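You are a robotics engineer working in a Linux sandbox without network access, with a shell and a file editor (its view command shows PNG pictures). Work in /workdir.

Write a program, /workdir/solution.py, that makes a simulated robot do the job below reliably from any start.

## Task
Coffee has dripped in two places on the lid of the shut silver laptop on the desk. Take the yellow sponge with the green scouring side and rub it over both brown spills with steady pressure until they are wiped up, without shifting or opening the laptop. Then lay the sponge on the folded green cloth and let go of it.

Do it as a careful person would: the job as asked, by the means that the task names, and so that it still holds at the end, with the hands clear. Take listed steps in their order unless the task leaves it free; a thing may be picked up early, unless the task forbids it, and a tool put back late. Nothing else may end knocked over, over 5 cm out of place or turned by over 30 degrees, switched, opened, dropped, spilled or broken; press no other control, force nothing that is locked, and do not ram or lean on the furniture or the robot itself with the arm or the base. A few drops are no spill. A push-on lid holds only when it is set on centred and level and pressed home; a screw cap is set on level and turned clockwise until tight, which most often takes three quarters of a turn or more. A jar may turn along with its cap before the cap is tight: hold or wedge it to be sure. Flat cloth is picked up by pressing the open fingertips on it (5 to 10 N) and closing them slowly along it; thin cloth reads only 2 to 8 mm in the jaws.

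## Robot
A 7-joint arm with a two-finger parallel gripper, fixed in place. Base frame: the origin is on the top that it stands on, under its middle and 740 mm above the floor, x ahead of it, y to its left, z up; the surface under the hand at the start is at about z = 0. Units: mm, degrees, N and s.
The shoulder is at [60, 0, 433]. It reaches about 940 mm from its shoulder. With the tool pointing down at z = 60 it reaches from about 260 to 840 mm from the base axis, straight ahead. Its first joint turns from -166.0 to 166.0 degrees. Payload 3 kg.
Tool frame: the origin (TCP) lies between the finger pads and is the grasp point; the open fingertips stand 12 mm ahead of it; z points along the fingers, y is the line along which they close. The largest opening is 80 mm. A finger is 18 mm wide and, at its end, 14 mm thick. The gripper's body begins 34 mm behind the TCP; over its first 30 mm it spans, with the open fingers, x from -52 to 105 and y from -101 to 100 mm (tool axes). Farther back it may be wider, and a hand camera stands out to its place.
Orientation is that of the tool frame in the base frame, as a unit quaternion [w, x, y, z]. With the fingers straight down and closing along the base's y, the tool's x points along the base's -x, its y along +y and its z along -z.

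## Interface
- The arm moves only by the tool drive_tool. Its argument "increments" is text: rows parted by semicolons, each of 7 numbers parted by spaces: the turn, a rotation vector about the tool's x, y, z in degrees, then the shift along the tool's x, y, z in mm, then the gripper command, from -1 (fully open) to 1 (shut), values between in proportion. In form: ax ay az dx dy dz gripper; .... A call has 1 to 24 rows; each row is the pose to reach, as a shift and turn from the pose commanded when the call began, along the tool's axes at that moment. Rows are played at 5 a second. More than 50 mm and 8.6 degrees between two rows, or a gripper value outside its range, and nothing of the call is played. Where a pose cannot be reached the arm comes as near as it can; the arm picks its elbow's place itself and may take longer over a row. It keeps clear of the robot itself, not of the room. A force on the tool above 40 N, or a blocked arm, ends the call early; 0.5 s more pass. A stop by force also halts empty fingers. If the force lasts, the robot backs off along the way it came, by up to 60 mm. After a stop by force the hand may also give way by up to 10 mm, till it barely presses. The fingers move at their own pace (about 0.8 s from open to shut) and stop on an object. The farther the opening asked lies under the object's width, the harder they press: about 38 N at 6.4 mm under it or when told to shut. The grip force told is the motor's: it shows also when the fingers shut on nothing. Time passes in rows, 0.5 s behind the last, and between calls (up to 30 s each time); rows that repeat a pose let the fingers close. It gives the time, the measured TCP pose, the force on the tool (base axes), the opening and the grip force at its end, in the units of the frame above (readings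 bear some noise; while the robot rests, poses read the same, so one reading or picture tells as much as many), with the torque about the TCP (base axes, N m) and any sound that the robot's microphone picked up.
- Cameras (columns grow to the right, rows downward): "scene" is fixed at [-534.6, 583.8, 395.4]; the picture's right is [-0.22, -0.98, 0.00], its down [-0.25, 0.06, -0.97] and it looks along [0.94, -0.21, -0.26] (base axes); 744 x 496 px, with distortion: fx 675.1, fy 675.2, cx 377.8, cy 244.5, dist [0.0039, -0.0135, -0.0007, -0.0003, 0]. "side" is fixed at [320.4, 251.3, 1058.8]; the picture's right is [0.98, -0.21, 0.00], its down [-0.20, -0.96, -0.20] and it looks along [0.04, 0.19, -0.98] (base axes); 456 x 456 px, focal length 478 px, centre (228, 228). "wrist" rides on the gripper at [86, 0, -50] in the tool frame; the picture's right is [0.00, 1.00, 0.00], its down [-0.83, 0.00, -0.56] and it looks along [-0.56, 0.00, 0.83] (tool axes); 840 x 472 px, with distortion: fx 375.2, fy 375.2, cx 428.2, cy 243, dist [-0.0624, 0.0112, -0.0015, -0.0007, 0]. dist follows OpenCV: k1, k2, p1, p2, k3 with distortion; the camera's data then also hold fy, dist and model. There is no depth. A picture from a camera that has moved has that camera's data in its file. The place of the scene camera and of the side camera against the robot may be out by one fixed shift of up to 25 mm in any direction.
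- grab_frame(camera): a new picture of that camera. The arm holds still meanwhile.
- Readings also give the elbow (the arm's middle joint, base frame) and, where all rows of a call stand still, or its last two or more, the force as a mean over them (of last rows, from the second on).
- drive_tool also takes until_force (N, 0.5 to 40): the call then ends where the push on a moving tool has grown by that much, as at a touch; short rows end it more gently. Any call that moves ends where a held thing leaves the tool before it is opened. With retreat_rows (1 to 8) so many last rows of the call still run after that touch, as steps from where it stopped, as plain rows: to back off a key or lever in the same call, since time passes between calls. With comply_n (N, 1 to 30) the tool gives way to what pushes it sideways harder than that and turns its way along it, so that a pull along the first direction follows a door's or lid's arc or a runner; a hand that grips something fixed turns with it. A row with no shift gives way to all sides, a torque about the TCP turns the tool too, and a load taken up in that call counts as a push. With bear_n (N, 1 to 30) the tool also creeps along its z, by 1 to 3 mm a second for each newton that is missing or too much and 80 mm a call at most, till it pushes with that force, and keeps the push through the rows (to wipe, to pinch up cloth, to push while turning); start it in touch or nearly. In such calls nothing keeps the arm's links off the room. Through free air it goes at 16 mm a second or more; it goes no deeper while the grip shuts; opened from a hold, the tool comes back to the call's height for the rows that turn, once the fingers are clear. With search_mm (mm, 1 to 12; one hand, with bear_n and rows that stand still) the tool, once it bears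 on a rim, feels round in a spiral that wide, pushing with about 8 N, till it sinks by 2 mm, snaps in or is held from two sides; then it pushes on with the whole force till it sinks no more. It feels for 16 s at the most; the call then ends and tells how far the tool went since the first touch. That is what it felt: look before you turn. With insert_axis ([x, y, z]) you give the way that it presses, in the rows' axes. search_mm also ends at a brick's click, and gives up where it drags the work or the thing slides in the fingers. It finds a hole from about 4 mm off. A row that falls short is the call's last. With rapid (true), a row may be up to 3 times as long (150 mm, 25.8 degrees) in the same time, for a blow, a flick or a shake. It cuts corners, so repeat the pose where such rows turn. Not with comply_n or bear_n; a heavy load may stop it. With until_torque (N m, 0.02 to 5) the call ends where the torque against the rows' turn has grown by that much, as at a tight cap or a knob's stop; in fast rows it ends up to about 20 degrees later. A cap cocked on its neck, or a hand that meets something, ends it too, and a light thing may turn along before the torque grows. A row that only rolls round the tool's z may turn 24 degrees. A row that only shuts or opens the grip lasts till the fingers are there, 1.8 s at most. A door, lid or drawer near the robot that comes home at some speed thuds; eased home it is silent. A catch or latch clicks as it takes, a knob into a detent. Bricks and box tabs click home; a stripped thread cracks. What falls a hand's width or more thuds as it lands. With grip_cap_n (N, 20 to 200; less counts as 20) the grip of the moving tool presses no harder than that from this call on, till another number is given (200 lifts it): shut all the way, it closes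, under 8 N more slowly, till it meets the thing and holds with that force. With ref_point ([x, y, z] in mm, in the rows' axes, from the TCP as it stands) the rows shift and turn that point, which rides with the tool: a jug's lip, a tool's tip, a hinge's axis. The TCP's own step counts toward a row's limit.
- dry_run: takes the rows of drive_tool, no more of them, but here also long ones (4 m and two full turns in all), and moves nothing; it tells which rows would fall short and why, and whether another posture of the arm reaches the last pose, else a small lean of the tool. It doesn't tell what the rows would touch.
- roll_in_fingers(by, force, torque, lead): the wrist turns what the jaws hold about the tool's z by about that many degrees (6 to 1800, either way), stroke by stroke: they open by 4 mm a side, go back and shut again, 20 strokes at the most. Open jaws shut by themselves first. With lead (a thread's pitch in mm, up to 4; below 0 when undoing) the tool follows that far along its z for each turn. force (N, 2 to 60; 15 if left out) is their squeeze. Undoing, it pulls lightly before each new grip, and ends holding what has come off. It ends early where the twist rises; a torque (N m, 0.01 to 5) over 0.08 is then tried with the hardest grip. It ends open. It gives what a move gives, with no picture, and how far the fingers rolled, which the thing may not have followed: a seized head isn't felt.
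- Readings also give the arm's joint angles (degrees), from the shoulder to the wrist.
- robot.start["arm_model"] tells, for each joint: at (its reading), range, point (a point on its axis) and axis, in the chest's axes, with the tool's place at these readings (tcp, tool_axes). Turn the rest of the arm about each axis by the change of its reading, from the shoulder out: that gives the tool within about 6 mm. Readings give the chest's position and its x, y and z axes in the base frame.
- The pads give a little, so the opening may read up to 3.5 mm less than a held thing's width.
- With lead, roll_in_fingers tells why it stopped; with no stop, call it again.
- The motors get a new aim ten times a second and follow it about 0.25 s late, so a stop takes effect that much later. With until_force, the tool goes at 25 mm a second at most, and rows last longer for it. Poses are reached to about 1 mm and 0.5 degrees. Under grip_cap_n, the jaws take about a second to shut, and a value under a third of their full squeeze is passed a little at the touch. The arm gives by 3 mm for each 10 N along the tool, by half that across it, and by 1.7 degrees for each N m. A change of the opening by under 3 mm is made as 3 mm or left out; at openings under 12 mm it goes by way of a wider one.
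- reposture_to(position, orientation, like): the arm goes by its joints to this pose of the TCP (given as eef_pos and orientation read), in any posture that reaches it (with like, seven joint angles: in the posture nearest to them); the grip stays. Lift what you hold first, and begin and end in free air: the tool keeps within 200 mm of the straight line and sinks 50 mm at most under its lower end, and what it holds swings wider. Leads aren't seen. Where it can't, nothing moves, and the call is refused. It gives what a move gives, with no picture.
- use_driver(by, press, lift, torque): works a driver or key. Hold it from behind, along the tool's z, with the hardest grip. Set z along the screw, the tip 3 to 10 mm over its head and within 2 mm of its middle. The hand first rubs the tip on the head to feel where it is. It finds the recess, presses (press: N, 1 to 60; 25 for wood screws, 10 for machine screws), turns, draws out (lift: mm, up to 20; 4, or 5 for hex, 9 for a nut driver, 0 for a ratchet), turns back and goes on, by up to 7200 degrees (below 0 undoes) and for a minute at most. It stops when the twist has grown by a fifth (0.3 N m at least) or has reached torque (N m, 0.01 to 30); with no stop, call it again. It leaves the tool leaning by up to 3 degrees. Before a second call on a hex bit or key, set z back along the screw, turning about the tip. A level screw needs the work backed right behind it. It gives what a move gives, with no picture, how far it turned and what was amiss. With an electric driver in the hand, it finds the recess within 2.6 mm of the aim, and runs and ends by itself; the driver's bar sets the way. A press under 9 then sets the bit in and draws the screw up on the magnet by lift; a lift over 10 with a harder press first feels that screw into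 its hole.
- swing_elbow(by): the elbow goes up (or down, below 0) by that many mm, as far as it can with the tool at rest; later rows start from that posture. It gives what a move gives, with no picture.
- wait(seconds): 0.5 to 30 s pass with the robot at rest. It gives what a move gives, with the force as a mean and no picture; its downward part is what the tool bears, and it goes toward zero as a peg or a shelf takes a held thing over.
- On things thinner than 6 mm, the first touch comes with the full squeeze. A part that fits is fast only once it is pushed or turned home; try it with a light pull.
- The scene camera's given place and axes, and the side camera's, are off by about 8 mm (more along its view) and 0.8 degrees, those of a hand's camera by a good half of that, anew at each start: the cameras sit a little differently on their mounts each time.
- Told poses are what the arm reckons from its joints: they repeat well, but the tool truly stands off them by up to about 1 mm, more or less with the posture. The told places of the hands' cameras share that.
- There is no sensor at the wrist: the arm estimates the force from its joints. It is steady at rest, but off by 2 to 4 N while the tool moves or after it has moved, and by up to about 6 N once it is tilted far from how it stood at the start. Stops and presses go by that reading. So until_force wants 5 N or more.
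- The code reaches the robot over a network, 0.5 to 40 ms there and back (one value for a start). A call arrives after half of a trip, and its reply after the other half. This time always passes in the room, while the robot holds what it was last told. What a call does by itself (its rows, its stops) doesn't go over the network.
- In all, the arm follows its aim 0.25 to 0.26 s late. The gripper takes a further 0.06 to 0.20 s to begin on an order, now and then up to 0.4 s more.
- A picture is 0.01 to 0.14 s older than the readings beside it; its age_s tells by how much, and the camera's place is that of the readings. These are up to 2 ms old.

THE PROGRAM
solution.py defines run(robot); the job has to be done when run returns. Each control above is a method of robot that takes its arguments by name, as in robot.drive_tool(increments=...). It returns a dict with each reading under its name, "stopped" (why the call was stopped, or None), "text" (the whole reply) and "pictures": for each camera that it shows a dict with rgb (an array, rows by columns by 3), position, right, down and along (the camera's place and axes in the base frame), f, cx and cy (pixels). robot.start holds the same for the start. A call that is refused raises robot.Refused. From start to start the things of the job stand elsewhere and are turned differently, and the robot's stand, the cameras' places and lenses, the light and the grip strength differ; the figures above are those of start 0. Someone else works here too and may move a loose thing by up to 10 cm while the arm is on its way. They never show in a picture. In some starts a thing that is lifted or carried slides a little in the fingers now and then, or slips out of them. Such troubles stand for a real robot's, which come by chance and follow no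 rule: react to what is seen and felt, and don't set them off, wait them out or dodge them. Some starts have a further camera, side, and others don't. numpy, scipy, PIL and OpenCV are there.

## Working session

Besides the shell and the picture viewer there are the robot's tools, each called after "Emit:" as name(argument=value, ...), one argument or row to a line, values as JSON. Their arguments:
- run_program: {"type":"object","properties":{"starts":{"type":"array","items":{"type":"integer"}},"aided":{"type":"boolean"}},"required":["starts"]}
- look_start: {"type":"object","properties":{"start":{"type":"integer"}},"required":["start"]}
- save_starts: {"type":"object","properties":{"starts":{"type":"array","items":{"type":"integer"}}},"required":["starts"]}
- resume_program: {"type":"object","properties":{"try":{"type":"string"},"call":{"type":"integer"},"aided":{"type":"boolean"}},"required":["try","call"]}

Start 0 reads:
clock: 0.0
eef_pos: [185.4, 393.9, 245.3]
orientation: [0.0, 0.0, 1.0, 0.0]
ft_force: [0.0, 0.0, 0.0]
moment: [0.0, 0.0, 0.0]
width: 80.0
grasp_force: 0.1
joint angles: [71.0, -2.1, 1.4, 153.9, 0.1, 28.1, 72.3]
elbow: [80.9, 67.8, 752.1]
chest position: [0.1, -0.2, 433.2]
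chest axes: [[1.0, 0.0004, 0.0], [-0.0004, 1.0, 0.0], [0.0, 0.0, 1.0]]
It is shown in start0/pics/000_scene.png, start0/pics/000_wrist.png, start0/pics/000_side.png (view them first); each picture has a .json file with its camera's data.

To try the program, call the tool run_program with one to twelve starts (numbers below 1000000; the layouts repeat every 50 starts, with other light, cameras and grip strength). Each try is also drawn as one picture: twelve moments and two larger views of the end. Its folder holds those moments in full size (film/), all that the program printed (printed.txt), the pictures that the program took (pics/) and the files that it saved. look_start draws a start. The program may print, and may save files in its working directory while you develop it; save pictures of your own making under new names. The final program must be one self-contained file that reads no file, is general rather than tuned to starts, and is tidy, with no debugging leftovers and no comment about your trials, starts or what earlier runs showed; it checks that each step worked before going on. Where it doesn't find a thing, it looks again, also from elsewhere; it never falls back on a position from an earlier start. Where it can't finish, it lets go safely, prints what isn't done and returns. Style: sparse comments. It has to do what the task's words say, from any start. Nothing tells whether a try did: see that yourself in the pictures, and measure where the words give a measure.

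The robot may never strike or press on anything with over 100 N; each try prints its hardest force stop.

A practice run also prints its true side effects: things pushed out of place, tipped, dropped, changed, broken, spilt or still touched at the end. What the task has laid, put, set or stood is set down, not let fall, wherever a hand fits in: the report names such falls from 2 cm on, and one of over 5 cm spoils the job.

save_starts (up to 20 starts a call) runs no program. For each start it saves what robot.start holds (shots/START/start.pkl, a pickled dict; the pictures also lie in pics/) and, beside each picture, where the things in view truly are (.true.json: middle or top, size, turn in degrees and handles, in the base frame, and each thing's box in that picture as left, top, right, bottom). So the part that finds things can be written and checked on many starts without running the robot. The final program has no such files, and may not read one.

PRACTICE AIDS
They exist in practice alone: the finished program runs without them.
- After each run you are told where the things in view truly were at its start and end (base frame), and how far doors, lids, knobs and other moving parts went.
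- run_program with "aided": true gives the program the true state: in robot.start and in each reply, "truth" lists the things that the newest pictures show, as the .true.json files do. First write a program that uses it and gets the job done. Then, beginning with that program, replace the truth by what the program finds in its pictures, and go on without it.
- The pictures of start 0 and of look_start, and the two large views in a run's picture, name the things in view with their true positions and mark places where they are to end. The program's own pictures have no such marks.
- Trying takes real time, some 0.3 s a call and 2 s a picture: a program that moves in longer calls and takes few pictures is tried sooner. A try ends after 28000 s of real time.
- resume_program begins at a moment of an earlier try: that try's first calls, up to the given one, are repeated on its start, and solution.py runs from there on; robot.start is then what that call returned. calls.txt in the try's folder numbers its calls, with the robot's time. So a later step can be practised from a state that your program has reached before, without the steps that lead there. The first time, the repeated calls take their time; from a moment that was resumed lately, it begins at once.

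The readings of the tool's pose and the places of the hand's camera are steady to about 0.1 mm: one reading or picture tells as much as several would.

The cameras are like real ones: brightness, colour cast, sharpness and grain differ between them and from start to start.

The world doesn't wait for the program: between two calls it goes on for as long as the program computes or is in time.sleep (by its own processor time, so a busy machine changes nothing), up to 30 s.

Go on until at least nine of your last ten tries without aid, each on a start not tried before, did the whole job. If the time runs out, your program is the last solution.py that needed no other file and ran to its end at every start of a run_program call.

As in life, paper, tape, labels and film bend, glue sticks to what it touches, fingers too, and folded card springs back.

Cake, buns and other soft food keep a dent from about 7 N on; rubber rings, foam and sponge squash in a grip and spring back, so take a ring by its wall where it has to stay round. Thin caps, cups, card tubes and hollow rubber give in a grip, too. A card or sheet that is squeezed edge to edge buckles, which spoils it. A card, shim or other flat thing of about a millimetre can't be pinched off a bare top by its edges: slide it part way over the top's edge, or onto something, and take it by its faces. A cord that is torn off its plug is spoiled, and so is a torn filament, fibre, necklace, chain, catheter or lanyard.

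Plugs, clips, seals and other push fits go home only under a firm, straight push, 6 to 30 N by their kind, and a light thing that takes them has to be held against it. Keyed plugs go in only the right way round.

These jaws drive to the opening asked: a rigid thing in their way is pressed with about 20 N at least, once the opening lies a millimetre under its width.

```bash
cd /workdir; ls -laR . | head -50; cat start0/pics/*.json; nproc; free -g; python3 -c "import cv2, scipy, numpy, sys; print(cv2.__version__, scipy.__version__, numpy.__version__, sys.version)"; pip list 2>/dev/null
```

```text
.:
total 16
drwxr-xr-x  4 agent agent 4096 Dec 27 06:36 .
drwxr-xr-x 22 root  root  4096 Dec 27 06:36 ..
drwxr-xr-x  2 agent agent 4096 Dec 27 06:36 pics
drwxr-xr-x  3 agent agent 4096 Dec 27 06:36 start0

./pics:
total 8
drwxr-xr-x 2 agent agent 4096 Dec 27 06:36 .
drwxr-xr-x 4 agent agent 4096 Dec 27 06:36 ..

./start0:
total 12
drwxr-xr-x 3 agent agent 4096 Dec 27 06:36 .
drwxr-xr-x 4 agent agent 4096 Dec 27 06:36 ..
drwxr-xr-x 2 agent agent 4096 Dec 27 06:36 pics

./start0/pics:
total 1324
drwxr-xr-x 2 agent agent   4096 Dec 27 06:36 .
drwxr-xr-x 3 agent agent   4096 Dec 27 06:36 ..
-rw-r--r-- 1 agent agent    276 Jan  1  1970 000_scene.json
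-rw-r--r-- 1 agent agent 515364 Jan  1  1970 000_scene.png
-rw-r--r-- 1 agent agent    196 Jan  1  1970 000_side.json
-rw-r--r-- 1 agent agent 312062 Jan  1  1970 000_side.png
-rw-r--r-- 1 agent agent    271 Jan  1  1970 000_wrist.json
-rw-r--r-- 1 agent agent 501570 Jan  1  1970 000_wrist.png
{"position": [-534.6, 583.8, 395.4], "right": [-0.2198, -0.9755, 0.0], "down": [-0.2526, 0.0569, -0.9659], "along": [0.9423, -0.2123, -0.259], "f": 675.1, "cx": 377.8, "cy": 244.5, "fy": 675.2, "dist": [0.0039, -0.0135, -0.0007, -0.0003, 0], "model": "radial", "age_s": 0.055}{"position": [320.4, 251.3, 1058.8], "right": [0.9785, -0.2062, 0.0], "down": [-0.2022, -0.9596, -0.1956], "along": [0.0403, 0.1914, -0.9807], "f": 477.8, "cx": 228.0, "cy": 228.0, "age_s": 0.102}{"position": [99.2, 393.6, 296.6], "right": [0.0002, 1.0, 0.0014], "down": [0.8269, -0.0009, 0.5623], "along": [0.5623, 0.0011, -0.8269], "f": 375.2, "cx": 428.2, "cy": 243.0, "fy": 375.2, "dist": [-0.0624, 0.0112, -0.0015, -0.0007, 0], "model": "radial", "age_s": 0.023}2
               total        used        free      shared  buff/cache   available
Mem:               3           0           3           0           0           3
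Swap:              0           0           0
4.12.0 1.16.1 2.3.5 3.13.15 (main, Aug  5 2026, 12:25:43) [GCC 15.3.0]
```

View /workdir/start0/pics/000_scene.png

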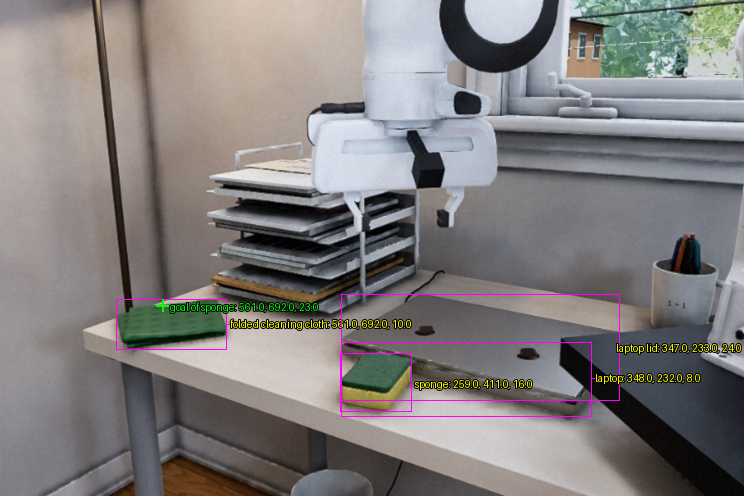

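View /workdir/start0/pics/000_wrist.png

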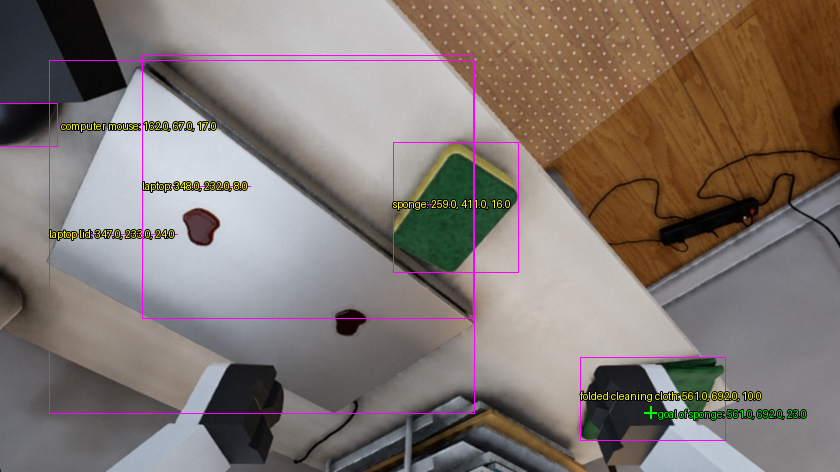

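View /workdir/start0/pics/000_side.png

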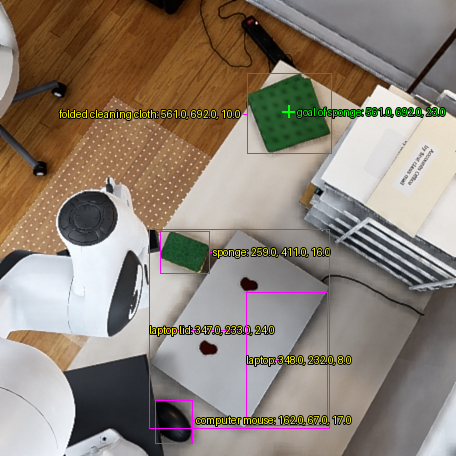

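Emit:
save_starts(
  starts=[0,1,2,3,4,5,6,7,8,9,10,11,12,13,14,15,16,17,18,19],
)

```text
shots/0: start.pkl, pics/000_scene.true.json, pics/000_wrist.true.json, pics/000_side.true.json
shots/1: start.pkl, pics/000_scene.true.json, pics/000_wrist.true.json, pics/000_side.true.json
shots/2: start.pkl, pics/000_scene.true.json, pics/000_wrist.true.json, pics/000_side.true.json
shots/3: start.pkl, pics/000_scene.true.json, pics/000_wrist.true.json, pics/000_side.true.json
shots/4: start.pkl, pics/000_scene.true.json, pics/000_wrist.true.json, pics/000_side.true.json
shots/5: start.pkl, pics/000_scene.true.json, pics/000_wrist.true.json, pics/000_side.true.json
shots/6: start.pkl, pics/000_scene.true.json, pics/000_wrist.true.json, pics/000_side.true.json
shots/7: start.pkl, pics/000_scene.true.json, pics/000_wrist.true.json, pics/000_side.true.json
shots/8: start.pkl, pics/000_scene.true.json, pics/000_wrist.true.json, pics/000_side.true.json
shots/9: start.pkl, pics/000_scene.true.json, pics/000_wrist.true.json, pics/000_side.true.json
shots/10: start.pkl, pics/000_scene.true.json, pics/000_wrist.true.json, pics/000_side.true.json
shots/11: start.pkl, pics/000_scene.true.json, pics/000_wrist.true.json, pics/000_side.true.json
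shots/12: start.pkl, pics/000_scene.true.json, pics/000_wrist.true.json, pics/000_side.true.json
shots/13: start.pkl, pics/000_scene.true.json, pics/000_wrist.true.json, pics/000_side.true.json
shots/14: start.pkl, pics/000_scene.true.json, pics/000_wrist.true.json, pics/000_side.true.json
shots/15: start.pkl, pics/000_scene.true.json, pics/000_wrist.true.json, pics/000_side.true.json
shots/16: start.pkl, pics/000_scene.true.json, pics/000_wrist.true.json, pics/000_side.true.json
shots/17: start.pkl, pics/000_scene.true.json, pics/000_wrist.true.json, pics/000_side.true.json
shots/18: start.pkl, pics/000_scene.true.json, pics/000_wrist.true.json, pics/000_side.true.json
shots/19: start.pkl, pics/000_scene.true.json, pics/000_wrist.true.json, pics/000_side.true.json
```

```bash
cd /workdir; ls -R shots/0; cat shots/0/pics/*.true.json; python3 -c "
import pickle
d=pickle.load(open('shots/0/start.pkl','rb'))
for k,v in d.items():
    if k=='pictures':
        for c,p in v.items():
            print(c,{a:(b if a!='rgb' else b.shape) for a,b in p.items()})
    else: print(k,':',v)
"
```

```text
shots/0:
pics
start.pkl

shots/0/pics:
000_scene.json
000_scene.png
000_scene.true.json
000_side.json
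000_side.png
000_side.true.json
000_wrist.json
000_wrist.png
000_wrist.true.json
{"time_s": 0.0, "things": [{"name": "sponge", "centre": [259.0, 411.0, 16.0], "corners": [[313.0, 412.0, 3.0], [238.0, 460.0, 29.0], [205.0, 410.0, 3.0], [281.0, 361.0, 3.0]], "top_z": 32.0, "box": [340, 353, 411, 411]}, {"name": "folded cleaning cloth", "centre": [561.0, 692.0, 10.0], "size": [161.0, 168.0, 20.0], "yaw": -172.0, "tilt": 0, "foot_top_z": [-1.0, 21.0], "box": [116, 299, 226, 349]}, {"name": "laptop lid", "centre": [347.0, 233.0, 24.0], "handles": [[264.0, 315.0, 24.0]], "moves": "turns", "axis": [0.71, 0.71, 0.0], "pivot": [433.0, 147.0, 21.0], "now": -0.0, "shut_open": [0.0, 125.0], "box": [341, 294, 619, 400]}, {"name": "laptop", "centre": [348.0, 232.0, 8.0], "size": [344.0, 240.0, 16.0], "yaw": -135.0, "tilt": 0, "foot_top_z": [0.0, 16.0], "box": [341, 342, 591, 416]}, {"name": "computer mouse", "centre": [162.0, 67.0, 17.0], "size": [105.0, 60.0, 34.0], "yaw": -53.0, "tilt": 0, "foot_top_z": [0.0, 34.0]}]}{"time_s": 0.0, "things": [{"name": "sponge", "centre": [259.0, 411.0, 16.0], "corners": [[313.0, 412.0, 3.0], [238.0, 460.0, 29.0], [205.0, 410.0, 3.0], [281.0, 361.0, 3.0]], "top_z": 32.0, "box": [160, 231, 209, 273]}, {"name": "folded cleaning cloth", "centre": [561.0, 692.0, 10.0], "size": [161.0, 168.0, 20.0], "yaw": -172.0, "tilt": 0, "foot_top_z": [-1.0, 21.0], "box": [247, 73, 331, 153]}, {"name": "laptop lid", "centre": [347.0, 233.0, 24.0], "handles": [[264.0, 315.0, 24.0]], "moves": "turns", "axis": [0.71, 0.71, 0.0], "pivot": [433.0, 147.0, 21.0], "now": -0.0, "shut_open": [0.0, 125.0], "box": [149, 229, 329, 428]}, {"name": "laptop", "centre": [348.0, 232.0, 8.0], "size": [344.0, 240.0, 16.0], "yaw": -135.0, "tilt": 0, "foot_top_z": [0.0, 16.0], "box": [246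, 292, 327, 425]}, {"name": "computer mouse", "centre": [162.0, 67.0, 17.0], "size": [105.0, 60.0, 34.0], "yaw": -53.0, "tilt": 0, "foot_top_z": [0.0, 34.0], "box": [155, 400, 192, 443]}]}{"time_s": 0.0, "things": [{"name": "sponge", "centre": [259.0, 411.0, 16.0], "corners": [[313.0, 412.0, 3.0], [238.0, 460.0, 29.0], [205.0, 410.0, 3.0], [281.0, 361.0, 3.0]], "top_z": 32.0, "box": [393, 142, 518, 272]}, {"name": "folded cleaning cloth", "centre": [561.0, 692.0, 10.0], "size": [161.0, 168.0, 20.0], "yaw": -172.0, "tilt": 0, "foot_top_z": [-1.0, 21.0], "box": [580, 357, 725, 440]}, {"name": "laptop lid", "centre": [347.0, 233.0, 24.0], "handles": [[264.0, 315.0, 24.0]], "moves": "turns", "axis": [0.71, 0.71, 0.0], "pivot": [433.0, 147.0, 21.0], "now": -0.0, "shut_open": [0.0, 125.0], "box": [49, 60, 474, 413]}, {"name": "laptop", "centre": [348.0, 232.0, 8.0], "size": [344.0, 240.0, 16.0], "yaw": -135.0, "tilt": 0, "foot_top_z": [0.0, 16.0], "box": [142, 55, 473, 318]}, {"name": "computer mouse", "centre": [162.0, 67.0, 17.0], "size": [105.0, 60.0, 34.0], "yaw": -53.0, "tilt": 0, "foot_top_z": [0.0, 34.0], "box": [-5, 103, 57, 146]}]}stopped : None
text : clock: 0.0
eef_pos: [185.4, 393.9, 245.3]
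orientation: [0.0, 0.0, 1.0, 0.0]
ft_force: [0.0, 0.0, 0.0]
moment: [0.0, 0.0, 0.0]
width: 80.0
grasp_force: 0.1
joint angles: [71.0, -2.1, 1.4, 153.9, 0.1, 28.1, 72.3]
elbow: [80.9, 67.8, 752.1]
chest position: [0.1, -0.2, 433.2]
chest axes: [[1.0, 0.0004, 0.0], [-0.0004, 1.0, 0.0], [0.0, 0.0, 1.0]]
clock : 0.0
eef_pos : [185.4, 393.9, 245.3]
orientation : [0.0, 0.0, 1.0, 0.0]
ft_force : [0.0, 0.0, 0.0]
moment : [0.0, 0.0, 0.0]
width : 80.0
grasp_force : 0.1
joint angles : [71.0, -2.1, 1.4, 153.9, 0.1, 28.1, 72.3]
elbow : [80.9, 67.8, 752.1]
chest position : [0.1, -0.2, 433.2]
chest axes : [[1.0, 0.0004, 0.0], [-0.0004, 1.0, 0.0], [0.0, 0.0, 1.0]]
scene {'position': array([-534.6,  583.8,  395.4]), 'right': array([-0.2198, -0.9755,  0.    ]), 'down': array([-0.2526,  0.0569, -0.9659]), 'along': array([ 0.9423, -0.2123, -0.259 ]), 'f': 675.1, 'cx': 377.8, 'cy': 244.5, 'fy': 675.2, 'dist': array([ 0.0039, -0.0135, -0.0007, -0.0003,  0.    ]), 'model': 'radial', 'age_s': 0.055, 'rgb': (496, 744, 3)}
wrist {'position': array([ 99.2, 393.6, 296.6]), 'right': array([2.0e-04, 1.0e+00, 1.4e-03]), 'down': array([ 0.8269, -0.0009,  0.5623]), 'along': array([ 0.5623,  0.0011, -0.8269]), 'f': 375.2, 'cx': 428.2, 'cy': 243.0, 'fy': 375.2, 'dist': array([-0.0624,  0.0112, -0.0015, -0.0007,  0.    ]), 'model': 'radial', 'age_s': 0.023, 'rgb': (472, 840, 3)}
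side {'position': array([ 320.4,  251.3, 1058.8]), 'right': array([ 0.9785, -0.2062,  0.    ]), 'down': array([-0.2022, -0.9596, -0.1956]), 'along': array([ 0.0403,  0.1914, -0.9807]), 'f': 477.8, 'cx': 228.0, 'cy': 228.0, 'age_s': 0.102, 'rgb': (456, 456, 3)}
arm_model : {'at': [70.96, -2.05, 1.38, 153.88, 0.1, 28.14, 72.27], 'range': [[-164.0, 164.0], [-99.0, 99.0], [-164.0, 164.0], [6.0, 174.0], [-164.0, 164.0], [-33.0, 179.0], [-209.0, 119.0]], 'point': [[60.0, 0.0, 0.0], [60.0, 0.0, 0.0], [56.3, -10.7, 315.8], [81.3, 67.9, 318.8], [158.7, 309.8, 19.2], [158.7, 309.8, 19.2], [185.5, 393.7, -87.7]], 'axis': [[0.0, 0.0, 1.0], [-0.9453, 0.3263, 0.0], [-0.0117, -0.0339, 0.9994], [-0.9528, 0.3035, -0.0009], [0.144, 0.4497, -0.8815], [-0.9524, 0.305, 0.0], [0.0002, 0.0005, -1.0]], 'slides': [False, False, False, False, False, False, False], 'tcp': [185.5, 393.7, -187.7], 'tool_axes': [[-1.0, 0.0005, -0.0002], [0.0005, 1.0, 0.0005], [0.0002, 0.0005, -1.0]]}
```

Emit:
save_starts(
  starts=[20,21,22,23,24,25,26,27,28,29,30,31,32,33,34,35,36,37,38,39],
)

```text
shots/20: start.pkl, pics/000_scene.true.json, pics/000_wrist.true.json, pics/000_side.true.json
shots/21: start.pkl, pics/000_scene.true.json, pics/000_wrist.true.json, pics/000_side.true.json
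shots/22: start.pkl, pics/000_scene.true.json, pics/000_wrist.true.json, pics/000_side.true.json
shots/23: start.pkl, pics/000_scene.true.json, pics/000_wrist.true.json, pics/000_side.true.json
shots/24: start.pkl, pics/000_scene.true.json, pics/000_wrist.true.json, pics/000_side.true.json
shots/25: start.pkl, pics/000_scene.true.json, pics/000_wrist.true.json, pics/000_side.true.json
shots/26: start.pkl, pics/000_scene.true.json, pics/000_wrist.true.json, pics/000_side.true.json
shots/27: start.pkl, pics/000_scene.true.json, pics/000_wrist.true.json, pics/000_side.true.json
shots/28: start.pkl, pics/000_scene.true.json, pics/000_wrist.true.json, pics/000_side.true.json
shots/29: start.pkl, pics/000_scene.true.json, pics/000_wrist.true.json, pics/000_side.true.json
shots/30: start.pkl, pics/000_scene.true.json, pics/000_wrist.true.json, pics/000_side.true.json
shots/31: start.pkl, pics/000_scene.true.json, pics/000_wrist.true.json, pics/000_side.true.json
shots/32: start.pkl, pics/000_scene.true.json, pics/000_wrist.true.json, pics/000_side.true.json
shots/33: start.pkl, pics/000_scene.true.json, pics/000_wrist.true.json, pics/000_side.true.json
shots/34: start.pkl, pics/000_scene.true.json, pics/000_wrist.true.json, pics/000_side.true.json
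shots/35: start.pkl, pics/000_scene.true.json, pics/000_wrist.true.json, pics/000_side.true.json
shots/36: start.pkl, pics/000_scene.true.json, pics/000_wrist.true.json, pics/000_side.true.json
shots/37: start.pkl, pics/000_scene.true.json, pics/000_wrist.true.json, pics/000_side.true.json
shots/38: start.pkl, pics/000_scene.true.json, pics/000_wrist.true.json, pics/000_side.true.json
shots/39: start.pkl, pics/000_scene.true.json, pics/000_wrist.true.json, pics/000_side.true.json
```

```bash
cd /workdir; mkdir -p dev; cat > dev/mont.py <<'E'
import pickle,sys,cv2,numpy as np
cam=sys.argv[1]; ids=[int(x) for x in sys.argv[3].split(',')] if ',' in sys.argv[3] else list(range(*map(int,sys.argv[3].split('-'))))
cols=int(sys.argv[2]); sc=float(sys.argv[4]) if len(sys.argv)>4 else 1
ims=[]
for i in ids:
    d=pickle.load(open(f'shots/{i}/start.pkl','rb'))
    p=d['pictures'].get(cam)
    im=p['rgb'][:,:,::-1].copy() if p else np.zeros((456,456,3),np.uint8)
    im=cv2.resize(im,None,fx=sc,fy=sc,interpolation=cv2.INTER_AREA)
    cv2.putText(im,str(i),(5,25),0,0.9,(0,0,255),2)
    ims.append(im)
h=max(i.shape[0] for i in ims);w=max(i.shape[1] for i in ims)
rows=(len(ims)+cols-1)//cols
M=np.zeros((rows*h,cols*w,3),np.uint8)
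for k,im in enumerate(ims): M[k//cols*h:k//cols*h+im.shape[0],k%cols*w:k%cols*w+im.shape[1]]=im
cv2.imwrite('dev/m.png',M)
E
python3 dev/mont.py side 5 0-20 0.85; cp dev/m.png dev/m_side.png; python3 dev/mont.py wrist 4 0-20 0.58; cp dev/m.png dev/m_wrist.png;  python3 dev/mont.py scene 4 0-20 0.62; cp dev/m.png dev/m_scene.png
python3 - <<'E'
import json,pickle,glob
for i in range(20):
    d=pickle.load(open(f'shots/{i}/start.pkl','rb'))
    T={}
    for f in glob.glob(f'shots/{i}/pics/*.true.json'):
        for t in json.load(open(f))['things']: T[t['name']]=t
    print(i,d['eef_pos'],d['orientation'],list(d['pictures']))
    for n,t in T.items():
        print('   ',n,{k:v for k,v in t.items() if k not in('name','box','moves','shut_open','handles','pivot','axis','tilt','now')})
E
```

```text
0 [185.4, 393.9, 245.3] [0.0, 0.0, 1.0, 0.0] ['scene', 'wrist', 'side']
    sponge {'centre': [259.0, 411.0, 16.0], 'corners': [[313.0, 412.0, 3.0], [238.0, 460.0, 29.0], [205.0, 410.0, 3.0], [281.0, 361.0, 3.0]], 'top_z': 32.0}
    folded cleaning cloth {'centre': [561.0, 692.0, 10.0], 'size': [161.0, 168.0, 20.0], 'yaw': -172.0, 'foot_top_z': [-1.0, 21.0]}
    laptop lid {'centre': [347.0, 233.0, 24.0]}
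    laptop {'centre': [348.0, 232.0, 8.0], 'size': [344.0, 240.0, 16.0], 'yaw': -135.0, 'foot_top_z': [0.0, 16.0]}
    computer mouse {'centre': [162.0, 67.0, 17.0], 'size': [105.0, 60.0, 34.0], 'yaw': -53.0, 'foot_top_z': [0.0, 34.0]}
1 [48.5, 524.2, 267.2] [0.0, 0.0, 1.0, 0.0] ['scene', 'wrist', 'side']
    sponge {'centre': [365.0, 437.0, 16.0], 'corners': [[384.0, 487.0, 3.0], [311.0, 435.0, 3.0], [346.0, 387.0, 17.0], [419.0, 439.0, 29.0]], 'top_z': 32.0}
    folded cleaning cloth {'centre': [610.0, 648.0, 10.0], 'size': [161.0, 168.0, 20.0], 'yaw': -43.0, 'foot_top_z': [-1.0, 21.0]}
2 [484.9, 6.7, 268.6] [0.0, 0.0, 1.0, 0.0] ['scene', 'wrist', 'side']
    sponge {'centre': [249.0, 368.0, 16.0], 'corners': [[302.0, 381.0, 3.0], [218.0, 412.0, 17.0], [197.0, 356.0, 3.0], [281.0, 325.0, 3.0]], 'top_z': 32.0}
    folded cleaning cloth {'centre': [504.0, 541.0, 10.0], 'size': [161.0, 168.0, 20.0], 'yaw': 42.0, 'foot_top_z': [-1.0, 21.0]}
    desk window left crank {'centre': [635.0, -47.0, 365.0]}
    pencil {'centre': [401.0, -156.0, 82.0], 'size': [150.0, 8.0, 7.0], 'yaw': 90.0, 'foot_top_z': [7.0, 156.0]}
    ballpoint pen {'centre': [383.0, -149.0, 78.0], 'size': [142.0, 11.0, 10.0], 'yaw': 30.0, 'foot_top_z': [7.0, 149.0]}
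    pen mug {'centre': [388.0, -150.0, 52.0], 'size': [94.0, 128.0, 103.0], 'yaw': -45.0, 'foot_top_z': [0.0, 103.0]}
    laptop lid {'centre': [382.0, 197.0, 24.0]}
    laptop {'centre': [383.0, 197.0, 8.0], 'size': [344.0, 240.0, 16.0], 'yaw': -135.0, 'foot_top_z': [0.0, 16.0]}
    computer mouse {'centre': [197.0, 32.0, 17.0], 'size': [105.0, 60.0, 34.0], 'yaw': -53.0, 'foot_top_z': [0.0, 34.0]}
    phone stand {'centre': [265.0, -229.0, 43.0], 'size': [70.0, 102.0, 86.0], 'yaw': -135.0, 'foot_top_z': [0.0, 86.0]}
3 [229.6, 425.4, 240.7] [0.0, 0.0, 1.0, 0.0] ['scene', 'wrist', 'side']
    sponge {'centre': [337.0, 518.0, 16.0], 'corners': [[364.0, 564.0, 3.0], [283.0, 525.0, 3.0], [310.0, 471.0, 17.0], [390.0, 511.0, 29.0]], 'top_z': 32.0}
    folded cleaning cloth {'centre': [575.0, 691.0, 10.0], 'size': [161.0, 168.0, 20.0], 'yaw': -72.0, 'foot_top_z': [-1.0, 21.0]}
    laptop lid {'centre': [347.0, 233.0, 24.0]}
    laptop {'centre': [348.0, 232.0, 8.0], 'size': [344.0, 240.0, 16.0], 'yaw': -135.0, 'foot_top_z': [0.0, 16.0]}
    computer mouse {'centre': [162.0, 67.0, 17.0], 'size': [105.0, 60.0, 34.0], 'yaw': -53.0, 'foot_top_z': [0.0, 34.0]}
4 [176.9, 372.1, 278.7] [0.0, 0.0, 1.0, 0.0] ['scene', 'wrist', 'side']
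    sponge {'centre': [315.0, 424.0, 16.0], 'corners': [[362.0, 450.0, 3.0], [273.0, 458.0, 3.0], [268.0, 398.0, 3.0], [357.0, 391.0, 17.0]], 'top_z': 32.0}
    folded cleaning cloth {'centre': [558.0, 610.0, 10.0], 'size': [161.0, 168.0, 20.0], 'yaw': 24.0, 'foot_top_z': [-1.0, 21.0]}
    laptop lid {'centre': [418.0, 233.0, 24.0]}
    laptop {'centre': [419.0, 232.0, 8.0], 'size': [344.0, 240.0, 16.0], 'yaw': -135.0, 'foot_top_z': [0.0, 16.0]}
    computer mouse {'centre': [233.0, 67.0, 17.0], 'size': [105.0, 60.0, 34.0], 'yaw': -53.0, 'foot_top_z': [0.0, 34.0]}
5 [436.1, 163.1, 278.8] [0.0, 0.0, 1.0, 0.001] ['scene', 'wrist', 'side']
    sponge {'centre': [351.0, 480.0, 16.0], 'corners': [[382.0, 523.0, 3.0], [298.0, 492.0, 3.0], [319.0, 436.0, 3.0], [403.0, 467.0, 29.0]], 'top_z': 32.0}
    folded cleaning cloth {'centre': [577.0, 643.0, 10.0], 'size': [161.0, 168.0, 20.0], 'yaw': 162.0, 'foot_top_z': [-1.0, 21.0]}
    laptop lid {'centre': [418.0, 233.0, 24.0]}
    laptop {'centre': [419.0, 232.0, 8.0], 'size': [344.0, 240.0, 16.0], 'yaw': -135.0, 'foot_top_z': [0.0, 16.0]}
    desk window left crank {'centre': [670.0, -12.0, 365.0]}
    pencil {'centre': [436.0, -121.0, 82.0], 'size': [150.0, 8.0, 7.0], 'yaw': 90.0, 'foot_top_z': [7.0, 156.0]}
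    ballpoint pen {'centre': [418.0, -114.0, 78.0], 'size': [142.0, 11.0, 10.0], 'yaw': 30.0, 'foot_top_z': [7.0, 149.0]}
    computer mouse {'centre': [233.0, 67.0, 17.0], 'size': [105.0, 60.0, 34.0], 'yaw': -53.0, 'foot_top_z': [0.0, 34.0]}
    pen mug {'centre': [423.0, -114.0, 52.0], 'size': [94.0, 128.0, 103.0], 'yaw': -45.0, 'foot_top_z': [0.0, 103.0]}
6 [70.5, 417.7, 253.0] [0.0, -0.002, 1.0, 0.0] ['scene', 'wrist', 'side']
    sponge {'centre': [310.0, 436.0, 16.0], 'corners': [[361.0, 453.0, 3.0], [314.0, 490.0, 3.0], [259.0, 420.0, 17.0], [306.0, 383.0, 3.0]], 'top_z': 32.0}
    folded cleaning cloth {'centre': [563.0, 693.0, 10.0], 'size': [161.0, 168.0, 20.0], 'yaw': 28.0, 'foot_top_z': [-1.0, 21.0]}
    laptop lid {'centre': [347.0, 233.0, 24.0]}
    laptop {'centre': [348.0, 232.0, 8.0], 'size': [344.0, 240.0, 16.0], 'yaw': -135.0, 'foot_top_z': [0.0, 16.0]}
    computer mouse {'centre': [162.0, 67.0, 17.0], 'size': [105.0, 60.0, 34.0], 'yaw': -53.0, 'foot_top_z': [0.0, 34.0]}
7 [485.2, -11.9, 242.9] [0.0, 0.0, 1.0, 0.0] ['scene', 'wrist', 'side']
    sponge {'centre': [311.0, 429.0, 16.0], 'corners': [[362.0, 447.0, 3.0], [314.0, 482.0, 17.0], [260.0, 410.0, 29.0], [308.0, 375.0, 3.0]], 'top_z': 32.0}
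    folded cleaning cloth {'centre': [631.0, 651.0, 10.0], 'size': [161.0, 168.0, 20.0], 'yaw': 131.0, 'foot_top_z': [-1.0, 21.0]}
    pencil {'centre': [436.0, -121.0, 82.0], 'size': [150.0, 8.0, 7.0], 'yaw': 90.0, 'foot_top_z': [7.0, 156.0]}
    ballpoint pen {'centre': [418.0, -114.0, 78.0], 'size': [142.0, 11.0, 10.0], 'yaw': 30.0, 'foot_top_z': [7.0, 149.0]}
    desk window left crank {'centre': [670.0, -12.0, 365.0]}
    pen mug {'centre': [423.0, -115.0, 52.0], 'size': [94.0, 128.0, 103.0], 'yaw': -45.0, 'foot_top_z': [0.0, 103.0]}
    phone stand {'centre': [300.0, -194.0, 43.0], 'size': [70.0, 102.0, 86.0], 'yaw': -135.0, 'foot_top_z': [0.0, 86.0]}
    laptop lid {'centre': [418.0, 233.0, 24.0]}
    laptop {'centre': [419.0, 232.0, 8.0], 'size': [344.0, 240.0, 16.0], 'yaw': -135.0, 'foot_top_z': [0.0, 16.0]}
    computer mouse {'centre': [233.0, 67.0, 17.0], 'size': [105.0, 60.0, 34.0], 'yaw': -53.0, 'foot_top_z': [0.0, 34.0]}
8 [333.4, 338.9, 286.8] [0.0, 0.0, 1.0, 0.0] ['scene', 'wrist', 'side']
    sponge {'centre': [354.0, 434.0, 16.0], 'corners': [[357.0, 488.0, 3.0], [305.0, 458.0, 3.0], [350.0, 380.0, 17.0], [402.0, 410.0, 3.0]], 'top_z': 32.0}
    folded cleaning cloth {'centre': [593.0, 624.0, 10.0], 'size': [161.0, 168.0, 20.0], 'yaw': 52.0, 'foot_top_z': [-1.0, 21.0]}
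    laptop lid {'centre': [418.0, 233.0, 24.0]}
    laptop {'centre': [419.0, 232.0, 8.0], 'size': [344.0, 240.0, 16.0], 'yaw': -135.0, 'foot_top_z': [0.0, 16.0]}
    computer mouse {'centre': [233.0, 67.0, 17.0], 'size': [105.0, 60.0, 34.0], 'yaw': -53.0, 'foot_top_z': [0.0, 34.0]}
9 [381.4, 264.5, 284.1] [0.0, -0.001, 1.0, 0.0] ['scene', 'wrist', 'side']
    sponge {'centre': [208.0, 337.0, 16.0], 'corners': [[258.0, 356.0, 17.0], [209.0, 391.0, 3.0], [158.0, 317.0, 3.0], [206.0, 283.0, 3.0]], 'top_z': 32.0}
    folded cleaning cloth {'centre': [590.0, 653.0, 10.0], 'size': [161.0, 168.0, 20.0], 'yaw': 32.0, 'foot_top_z': [-1.0, 21.0]}
    laptop lid {'centre': [418.0, 233.0, 24.0]}
    laptop {'centre': [419.0, 232.0, 8.0], 'size': [344.0, 240.0, 16.0], 'yaw': -135.0, 'foot_top_z': [0.0, 16.0]}
    computer mouse {'centre': [233.0, 67.0, 17.0], 'size': [105.0, 60.0, 34.0], 'yaw': -53.0, 'foot_top_z': [0.0, 34.0]}
    pencil {'centre': [434.0, -84.0, 82.0], 'size': [150.0, 8.0, 7.0], 'yaw': -90.0, 'foot_top_z': [7.0, 156.0]}
    ballpoint pen {'centre': [453.0, -111.0, 78.0], 'size': [142.0, 11.0, 10.0], 'yaw': 150.0, 'foot_top_z': [7.0, 149.0]}
    pen mug {'centre': [423.0, -114.0, 52.0], 'size': [94.0, 128.0, 103.0], 'yaw': -45.0, 'foot_top_z': [0.0, 103.0]}
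    document envelope {'centre': [789.0, 444.0, 222.0], 'size': [220.0, 280.0, 6.0], 'yaw': -134.0, 'foot_top_z': [219.0, 225.0]}
    agenda {'centre': [791.0, 435.0, 207.0], 'size': [200.0, 260.0, 8.0], 'yaw': -134.0, 'foot_top_z': [203.0, 211.0]}
10 [466.5, 133.2, 290.7] [0.0, 0.0, 1.0, 0.0] ['scene', 'wrist', 'side']
    sponge {'centre': [293.0, 404.0, 16.0], 'corners': [[311.0, 455.0, 3.0], [240.0, 401.0, 17.0], [276.0, 353.0, 3.0], [347.0, 407.0, 3.0]], 'top_z': 32.0}
    folded cleaning cloth {'centre': [596.0, 640.0, 10.0], 'size': [161.0, 168.0, 20.0], 'yaw': -84.0, 'foot_top_z': [-1.0, 21.0]}
    laptop lid {'centre': [418.0, 233.0, 24.0]}
    pencil {'centre': [436.0, -121.0, 82.0], 'size': [150.0, 8.0, 7.0], 'yaw': 90.0, 'foot_top_z': [7.0, 156.0]}
    laptop {'centre': [419.0, 232.0, 8.0], 'size': [344.0, 240.0, 16.0], 'yaw': -135.0, 'foot_top_z': [0.0, 16.0]}
    ballpoint pen {'centre': [418.0, -114.0, 78.0], 'size': [142.0, 11.0, 10.0], 'yaw': 30.0, 'foot_top_z': [7.0, 149.0]}
    pen mug {'centre': [423.0, -114.0, 52.0], 'size': [94.0, 128.0, 103.0], 'yaw': -45.0, 'foot_top_z': [0.0, 103.0]}
    computer mouse {'centre': [233.0, 67.0, 17.0], 'size': [105.0, 60.0, 34.0], 'yaw': -53.0, 'foot_top_z': [0.0, 34.0]}
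    phone stand {'centre': [300.0, -194.0, 43.0], 'size': [70.0, 102.0, 86.0], 'yaw': -135.0, 'foot_top_z': [0.0, 86.0]}
11 [456.0, 166.2, 281.8] [0.0, -0.001, 1.0, 0.0] ['scene', 'wrist', 'side']
    sponge {'centre': [444.0, 505.0, 16.0], 'corners': [[497.0, 495.0, 3.0], [433.0, 558.0, 17.0], [391.0, 515.0, 3.0], [455.0, 452.0, 3.0]], 'top_z': 32.0}
    folded cleaning cloth {'centre': [561.0, 707.0, 10.0], 'size': [161.0, 168.0, 20.0], 'yaw': 156.0, 'foot_top_z': [-1.0, 21.0]}
    desk window left crank {'centre': [599.0, -12.0, 365.0]}
    laptop lid {'centre': [347.0, 233.0, 24.0]}
    laptop {'centre': [348.0, 232.0, 8.0], 'size': [344.0, 240.0, 16.0], 'yaw': -135.0, 'foot_top_z': [0.0, 16.0]}
    pencil {'centre': [365.0, -121.0, 82.0], 'size': [150.0, 8.0, 7.0], 'yaw': 90.0, 'foot_top_z': [7.0, 156.0]}
    ballpoint pen {'centre': [347.0, -114.0, 78.0], 'size': [142.0, 11.0, 10.0], 'yaw': 30.0, 'foot_top_z': [7.0, 149.0]}
    pen mug {'centre': [352.0, -114.0, 52.0], 'size': [94.0, 128.0, 103.0], 'yaw': -45.0, 'foot_top_z': [0.0, 103.0]}
    agenda {'centre': [720.0, 435.0, 207.0], 'size': [200.0, 260.0, 8.0], 'yaw': -134.0, 'foot_top_z': [203.0, 211.0]}
    document envelope {'centre': [718.0, 444.0, 222.0], 'size': [220.0, 280.0, 6.0], 'yaw': -134.0, 'foot_top_z': [219.0, 225.0]}
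    magazine {'centre': [726.0, 438.0, 215.0], 'size': [210.0, 280.0, 8.0], 'yaw': -134.0, 'foot_top_z': [211.0, 219.0]}
    stuffed envelope {'centre': [729.0, 439.0, 227.0], 'size': [241.0, 105.0, 4.0], 'yaw': -138.0, 'foot_top_z': [225.0, 229.0]}
12 [476.8, 293.2, 277.0] [0.0, -0.001, 1.0, 0.0] ['scene', 'wrist', 'side']
    sponge {'centre': [135.0, 310.0, 16.0], 'corners': [[153.0, 361.0, 3.0], [81.0, 308.0, 17.0], [117.0, 260.0, 3.0], [189.0, 314.0, 3.0]], 'top_z': 32.0}
    folded cleaning cloth {'centre': [454.0, 574.0, 10.0], 'size': [161.0, 168.0, 20.0], 'yaw': 19.0, 'foot_top_z': [-1.0, 21.0]}
    document envelope {'centre': [718.0, 448.0, 155.0], 'size': [220.0, 290.0, 8.0], 'yaw': -136.0, 'foot_top_z': [151.0, 159.0]}
    agenda {'centre': [720.0, 435.0, 207.0], 'size': [200.0, 260.0, 8.0], 'yaw': -134.0, 'foot_top_z': [203.0, 211.0]}
    laptop lid {'centre': [347.0, 233.0, 24.0]}
    magazine {'centre': [720.0, 433.0, 97.0], 'size': [210.0, 280.0, 8.0], 'yaw': -133.0, 'foot_top_z': [93.0, 101.0]}
    stuffed envelope {'centre': [724.0, 447.0, 103.0], 'size': [241.0, 105.0, 4.0], 'yaw': -136.0, 'foot_top_z': [101.0, 105.0]}
    report {'centre': [734.0, 446.0, 145.0], 'size': [216.0, 279.0, 12.0], 'yaw': -133.0, 'foot_top_z': [139.0, 151.0]}
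    laptop {'centre': [348.0, 232.0, 8.0], 'size': [344.0, 240.0, 16.0], 'yaw': -135.0, 'foot_top_z': [0.0, 16.0]}
    time book {'centre': [725.0, 439.0, 135.0], 'size': [220.0, 280.0, 8.0], 'yaw': -133.0, 'foot_top_z': [131.0, 139.0]}
    desk window left crank {'centre': [599.0, -12.0, 365.0]}
13 [468.5, 187.4, 270.2] [0.0, 0.0, 1.0, 0.0] ['scene', 'wrist', 'side']
    sponge {'centre': [339.0, 467.0, 16.0], 'corners': [[377.0, 505.0, 17.0], [319.0, 517.0, 29.0], [300.0, 430.0, 3.0], [359.0, 417.0, 3.0]], 'top_z': 32.0}
    folded cleaning cloth {'centre': [548.0, 622.0, 10.0], 'size': [161.0, 168.0, 20.0], 'yaw': 151.0, 'foot_top_z': [-1.0, 21.0]}
    laptop lid {'centre': [418.0, 233.0, 24.0]}
    laptop {'centre': [419.0, 232.0, 8.0], 'size': [344.0, 240.0, 16.0], 'yaw': -135.0, 'foot_top_z': [0.0, 16.0]}
    pencil {'centre': [436.0, -121.0, 82.0], 'size': [150.0, 8.0, 7.0], 'yaw': 90.0, 'foot_top_z': [7.0, 156.0]}
    ballpoint pen {'centre': [418.0, -114.0, 78.0], 'size': [142.0, 11.0, 10.0], 'yaw': 30.0, 'foot_top_z': [7.0, 149.0]}
    computer mouse {'centre': [233.0, 67.0, 17.0], 'size': [105.0, 60.0, 34.0], 'yaw': -53.0, 'foot_top_z': [0.0, 34.0]}
    pen mug {'centre': [423.0, -115.0, 52.0], 'size': [94.0, 128.0, 103.0], 'yaw': -45.0, 'foot_top_z': [0.0, 103.0]}
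    agenda {'centre': [791.0, 435.0, 207.0], 'size': [200.0, 260.0, 8.0], 'yaw': -134.0, 'foot_top_z': [203.0, 211.0]}
    document envelope {'centre': [789.0, 443.0, 222.0], 'size': [220.0, 280.0, 6.0], 'yaw': -134.0, 'foot_top_z': [219.0, 225.0]}
    magazine {'centre': [796.0, 437.0, 215.0], 'size': [210.0, 280.0, 8.0], 'yaw': -134.0, 'foot_top_z': [211.0, 219.0]}
    stuffed envelope {'centre': [800.0, 439.0, 227.0], 'size': [241.0, 105.0, 4.0], 'yaw': -138.0, 'foot_top_z': [225.0, 229.0]}
14 [47.1, 515.2, 234.9] [0.0, 0.0, 1.0, 0.001] ['scene', 'wrist', 'side']
    sponge {'centre': [265.0, 424.0, 16.0], 'corners': [[298.0, 466.0, 3.0], [213.0, 438.0, 3.0], [232.0, 381.0, 3.0], [317.0, 409.0, 17.0]], 'top_z': 32.0}
    folded cleaning cloth {'centre': [559.0, 655.0, 10.0], 'size': [161.0, 168.0, 20.0], 'yaw': 151.0, 'foot_top_z': [-1.0, 21.0]}
15 [407.8, 327.0, 265.9] [0.001, -0.002, 1.0, 0.0] ['scene', 'wrist', 'side']
    sponge {'centre': [266.0, 355.0, 16.0], 'corners': [[300.0, 397.0, 17.0], [240.0, 402.0, 3.0], [232.0, 313.0, 3.0], [292.0, 308.0, 3.0]], 'top_z': 32.0}
    folded cleaning cloth {'centre': [546.0, 583.0, 10.0], 'size': [161.0, 168.0, 20.0], 'yaw': 41.0, 'foot_top_z': [-1.0, 21.0]}
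    laptop lid {'centre': [383.0, 197.0, 24.0]}
    laptop {'centre': [383.0, 197.0, 8.0], 'size': [344.0, 240.0, 16.0], 'yaw': -135.0, 'foot_top_z': [0.0, 16.0]}
    document envelope {'centre': [753.0, 412.0, 155.0], 'size': [220.0, 290.0, 8.0], 'yaw': -136.0, 'foot_top_z': [151.0, 159.0]}
    agenda {'centre': [756.0, 399.0, 207.0], 'size': [200.0, 260.0, 8.0], 'yaw': -134.0, 'foot_top_z': [203.0, 211.0]}
    magazine {'centre': [756.0, 398.0, 97.0], 'size': [210.0, 280.0, 8.0], 'yaw': -133.0, 'foot_top_z': [93.0, 101.0]}
    stuffed envelope {'centre': [760.0, 412.0, 103.0], 'size': [241.0, 105.0, 4.0], 'yaw': -136.0, 'foot_top_z': [101.0, 105.0]}
    report {'centre': [770.0, 410.0, 145.0], 'size': [216.0, 279.0, 12.0], 'yaw': -133.0, 'foot_top_z': [139.0, 151.0]}
    time book {'centre': [761.0, 403.0, 135.0], 'size': [220.0, 280.0, 8.0], 'yaw': -133.0, 'foot_top_z': [131.0, 139.0]}
    diary {'centre': [757.0, 410.0, 88.0], 'size': [200.0, 270.0, 10.0], 'yaw': -135.0, 'foot_top_z': [83.0, 93.0]}
16 [393.9, 286.1, 286.8] [0.0, 0.0, 1.0, 0.0] ['scene', 'wrist', 'side']
    sponge {'centre': [402.0, 84.0, 16.0], 'corners': [[456.0, 86.0, 29.0], [421.0, 134.0, 3.0], [348.0, 82.0, 3.0], [383.0, 33.0, 3.0]], 'top_z': 32.0}
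    folded cleaning cloth {'centre': [750.0, 33.0, 10.0], 'size': [161.0, 168.0, 20.0], 'yaw': -4.0, 'foot_top_z': [-1.0, 21.0]}
17 [110.9, 511.1, 286.1] [0.0, 0.0, 1.0, 0.0] ['scene', 'wrist', 'side']
    sponge {'centre': [288.0, 420.0, 16.0], 'corners': [[331.0, 452.0, 29.0], [275.0, 472.0, 17.0], [245.0, 388.0, 3.0], [302.0, 368.0, 17.0]], 'top_z': 32.0}
    folded cleaning cloth {'centre': [588.0, 662.0, 10.0], 'size': [161.0, 168.0, 20.0], 'yaw': 107.0, 'foot_top_z': [-1.0, 21.0]}
18 [339.5, 300.3, 295.5] [0.0, 0.0, 1.0, 0.0] ['scene', 'wrist', 'side']
    sponge {'centre': [351.0, 501.0, 16.0], 'corners': [[405.0, 508.0, 3.0], [325.0, 548.0, 3.0], [298.0, 495.0, 3.0], [378.0, 455.0, 17.0]], 'top_z': 32.0}
    folded cleaning cloth {'centre': [479.0, 618.0, 10.0], 'size': [161.0, 168.0, 20.0], 'yaw': 144.0, 'foot_top_z': [-1.0, 21.0]}
    laptop lid {'centre': [382.0, 268.0, 24.0]}
    laptop {'centre': [383.0, 267.0, 8.0], 'size': [344.0, 240.0, 16.0], 'yaw': -135.0, 'foot_top_z': [0.0, 16.0]}
    computer mouse {'centre': [197.0, 103.0, 17.0], 'size': [105.0, 60.0, 34.0], 'yaw': -53.0, 'foot_top_z': [0.0, 34.0]}
    desk window left crank {'centre': [635.0, 23.0, 365.0]}
    pencil {'centre': [401.0, -85.0, 82.0], 'size': [150.0, 8.0, 7.0], 'yaw': 90.0, 'foot_top_z': [7.0, 156.0]}
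    ballpoint pen {'centre': [418.0, -76.0, 78.0], 'size': [142.0, 11.0, 10.0], 'yaw': 150.0, 'foot_top_z': [7.0, 149.0]}
19 [147.7, 409.6, 231.9] [0.0, -0.001, 1.0, 0.0] ['scene', 'wrist', 'side']
    sponge {'centre': [435.0, 543.0, 16.0], 'corners': [[442.0, 597.0, 29.0], [388.0, 570.0, 3.0], [429.0, 490.0, 3.0], [482.0, 517.0, 3.0]], 'top_z': 32.0}
    folded cleaning cloth {'centre': [626.0, 650.0, 10.0], 'size': [161.0, 168.0, 20.0], 'yaw': 43.0, 'foot_top_z': [-1.0, 21.0]}
    laptop lid {'centre': [382.0, 197.0, 24.0]}
    laptop {'centre': [383.0, 197.0, 8.0], 'size': [344.0, 240.0, 16.0], 'yaw': -135.0, 'foot_top_z': [0.0, 16.0]}
    computer mouse {'centre': [197.0, 32.0, 17.0], 'size': [105.0, 60.0, 34.0], 'yaw': -53.0, 'foot_top_z': [0.0, 34.0]}
```

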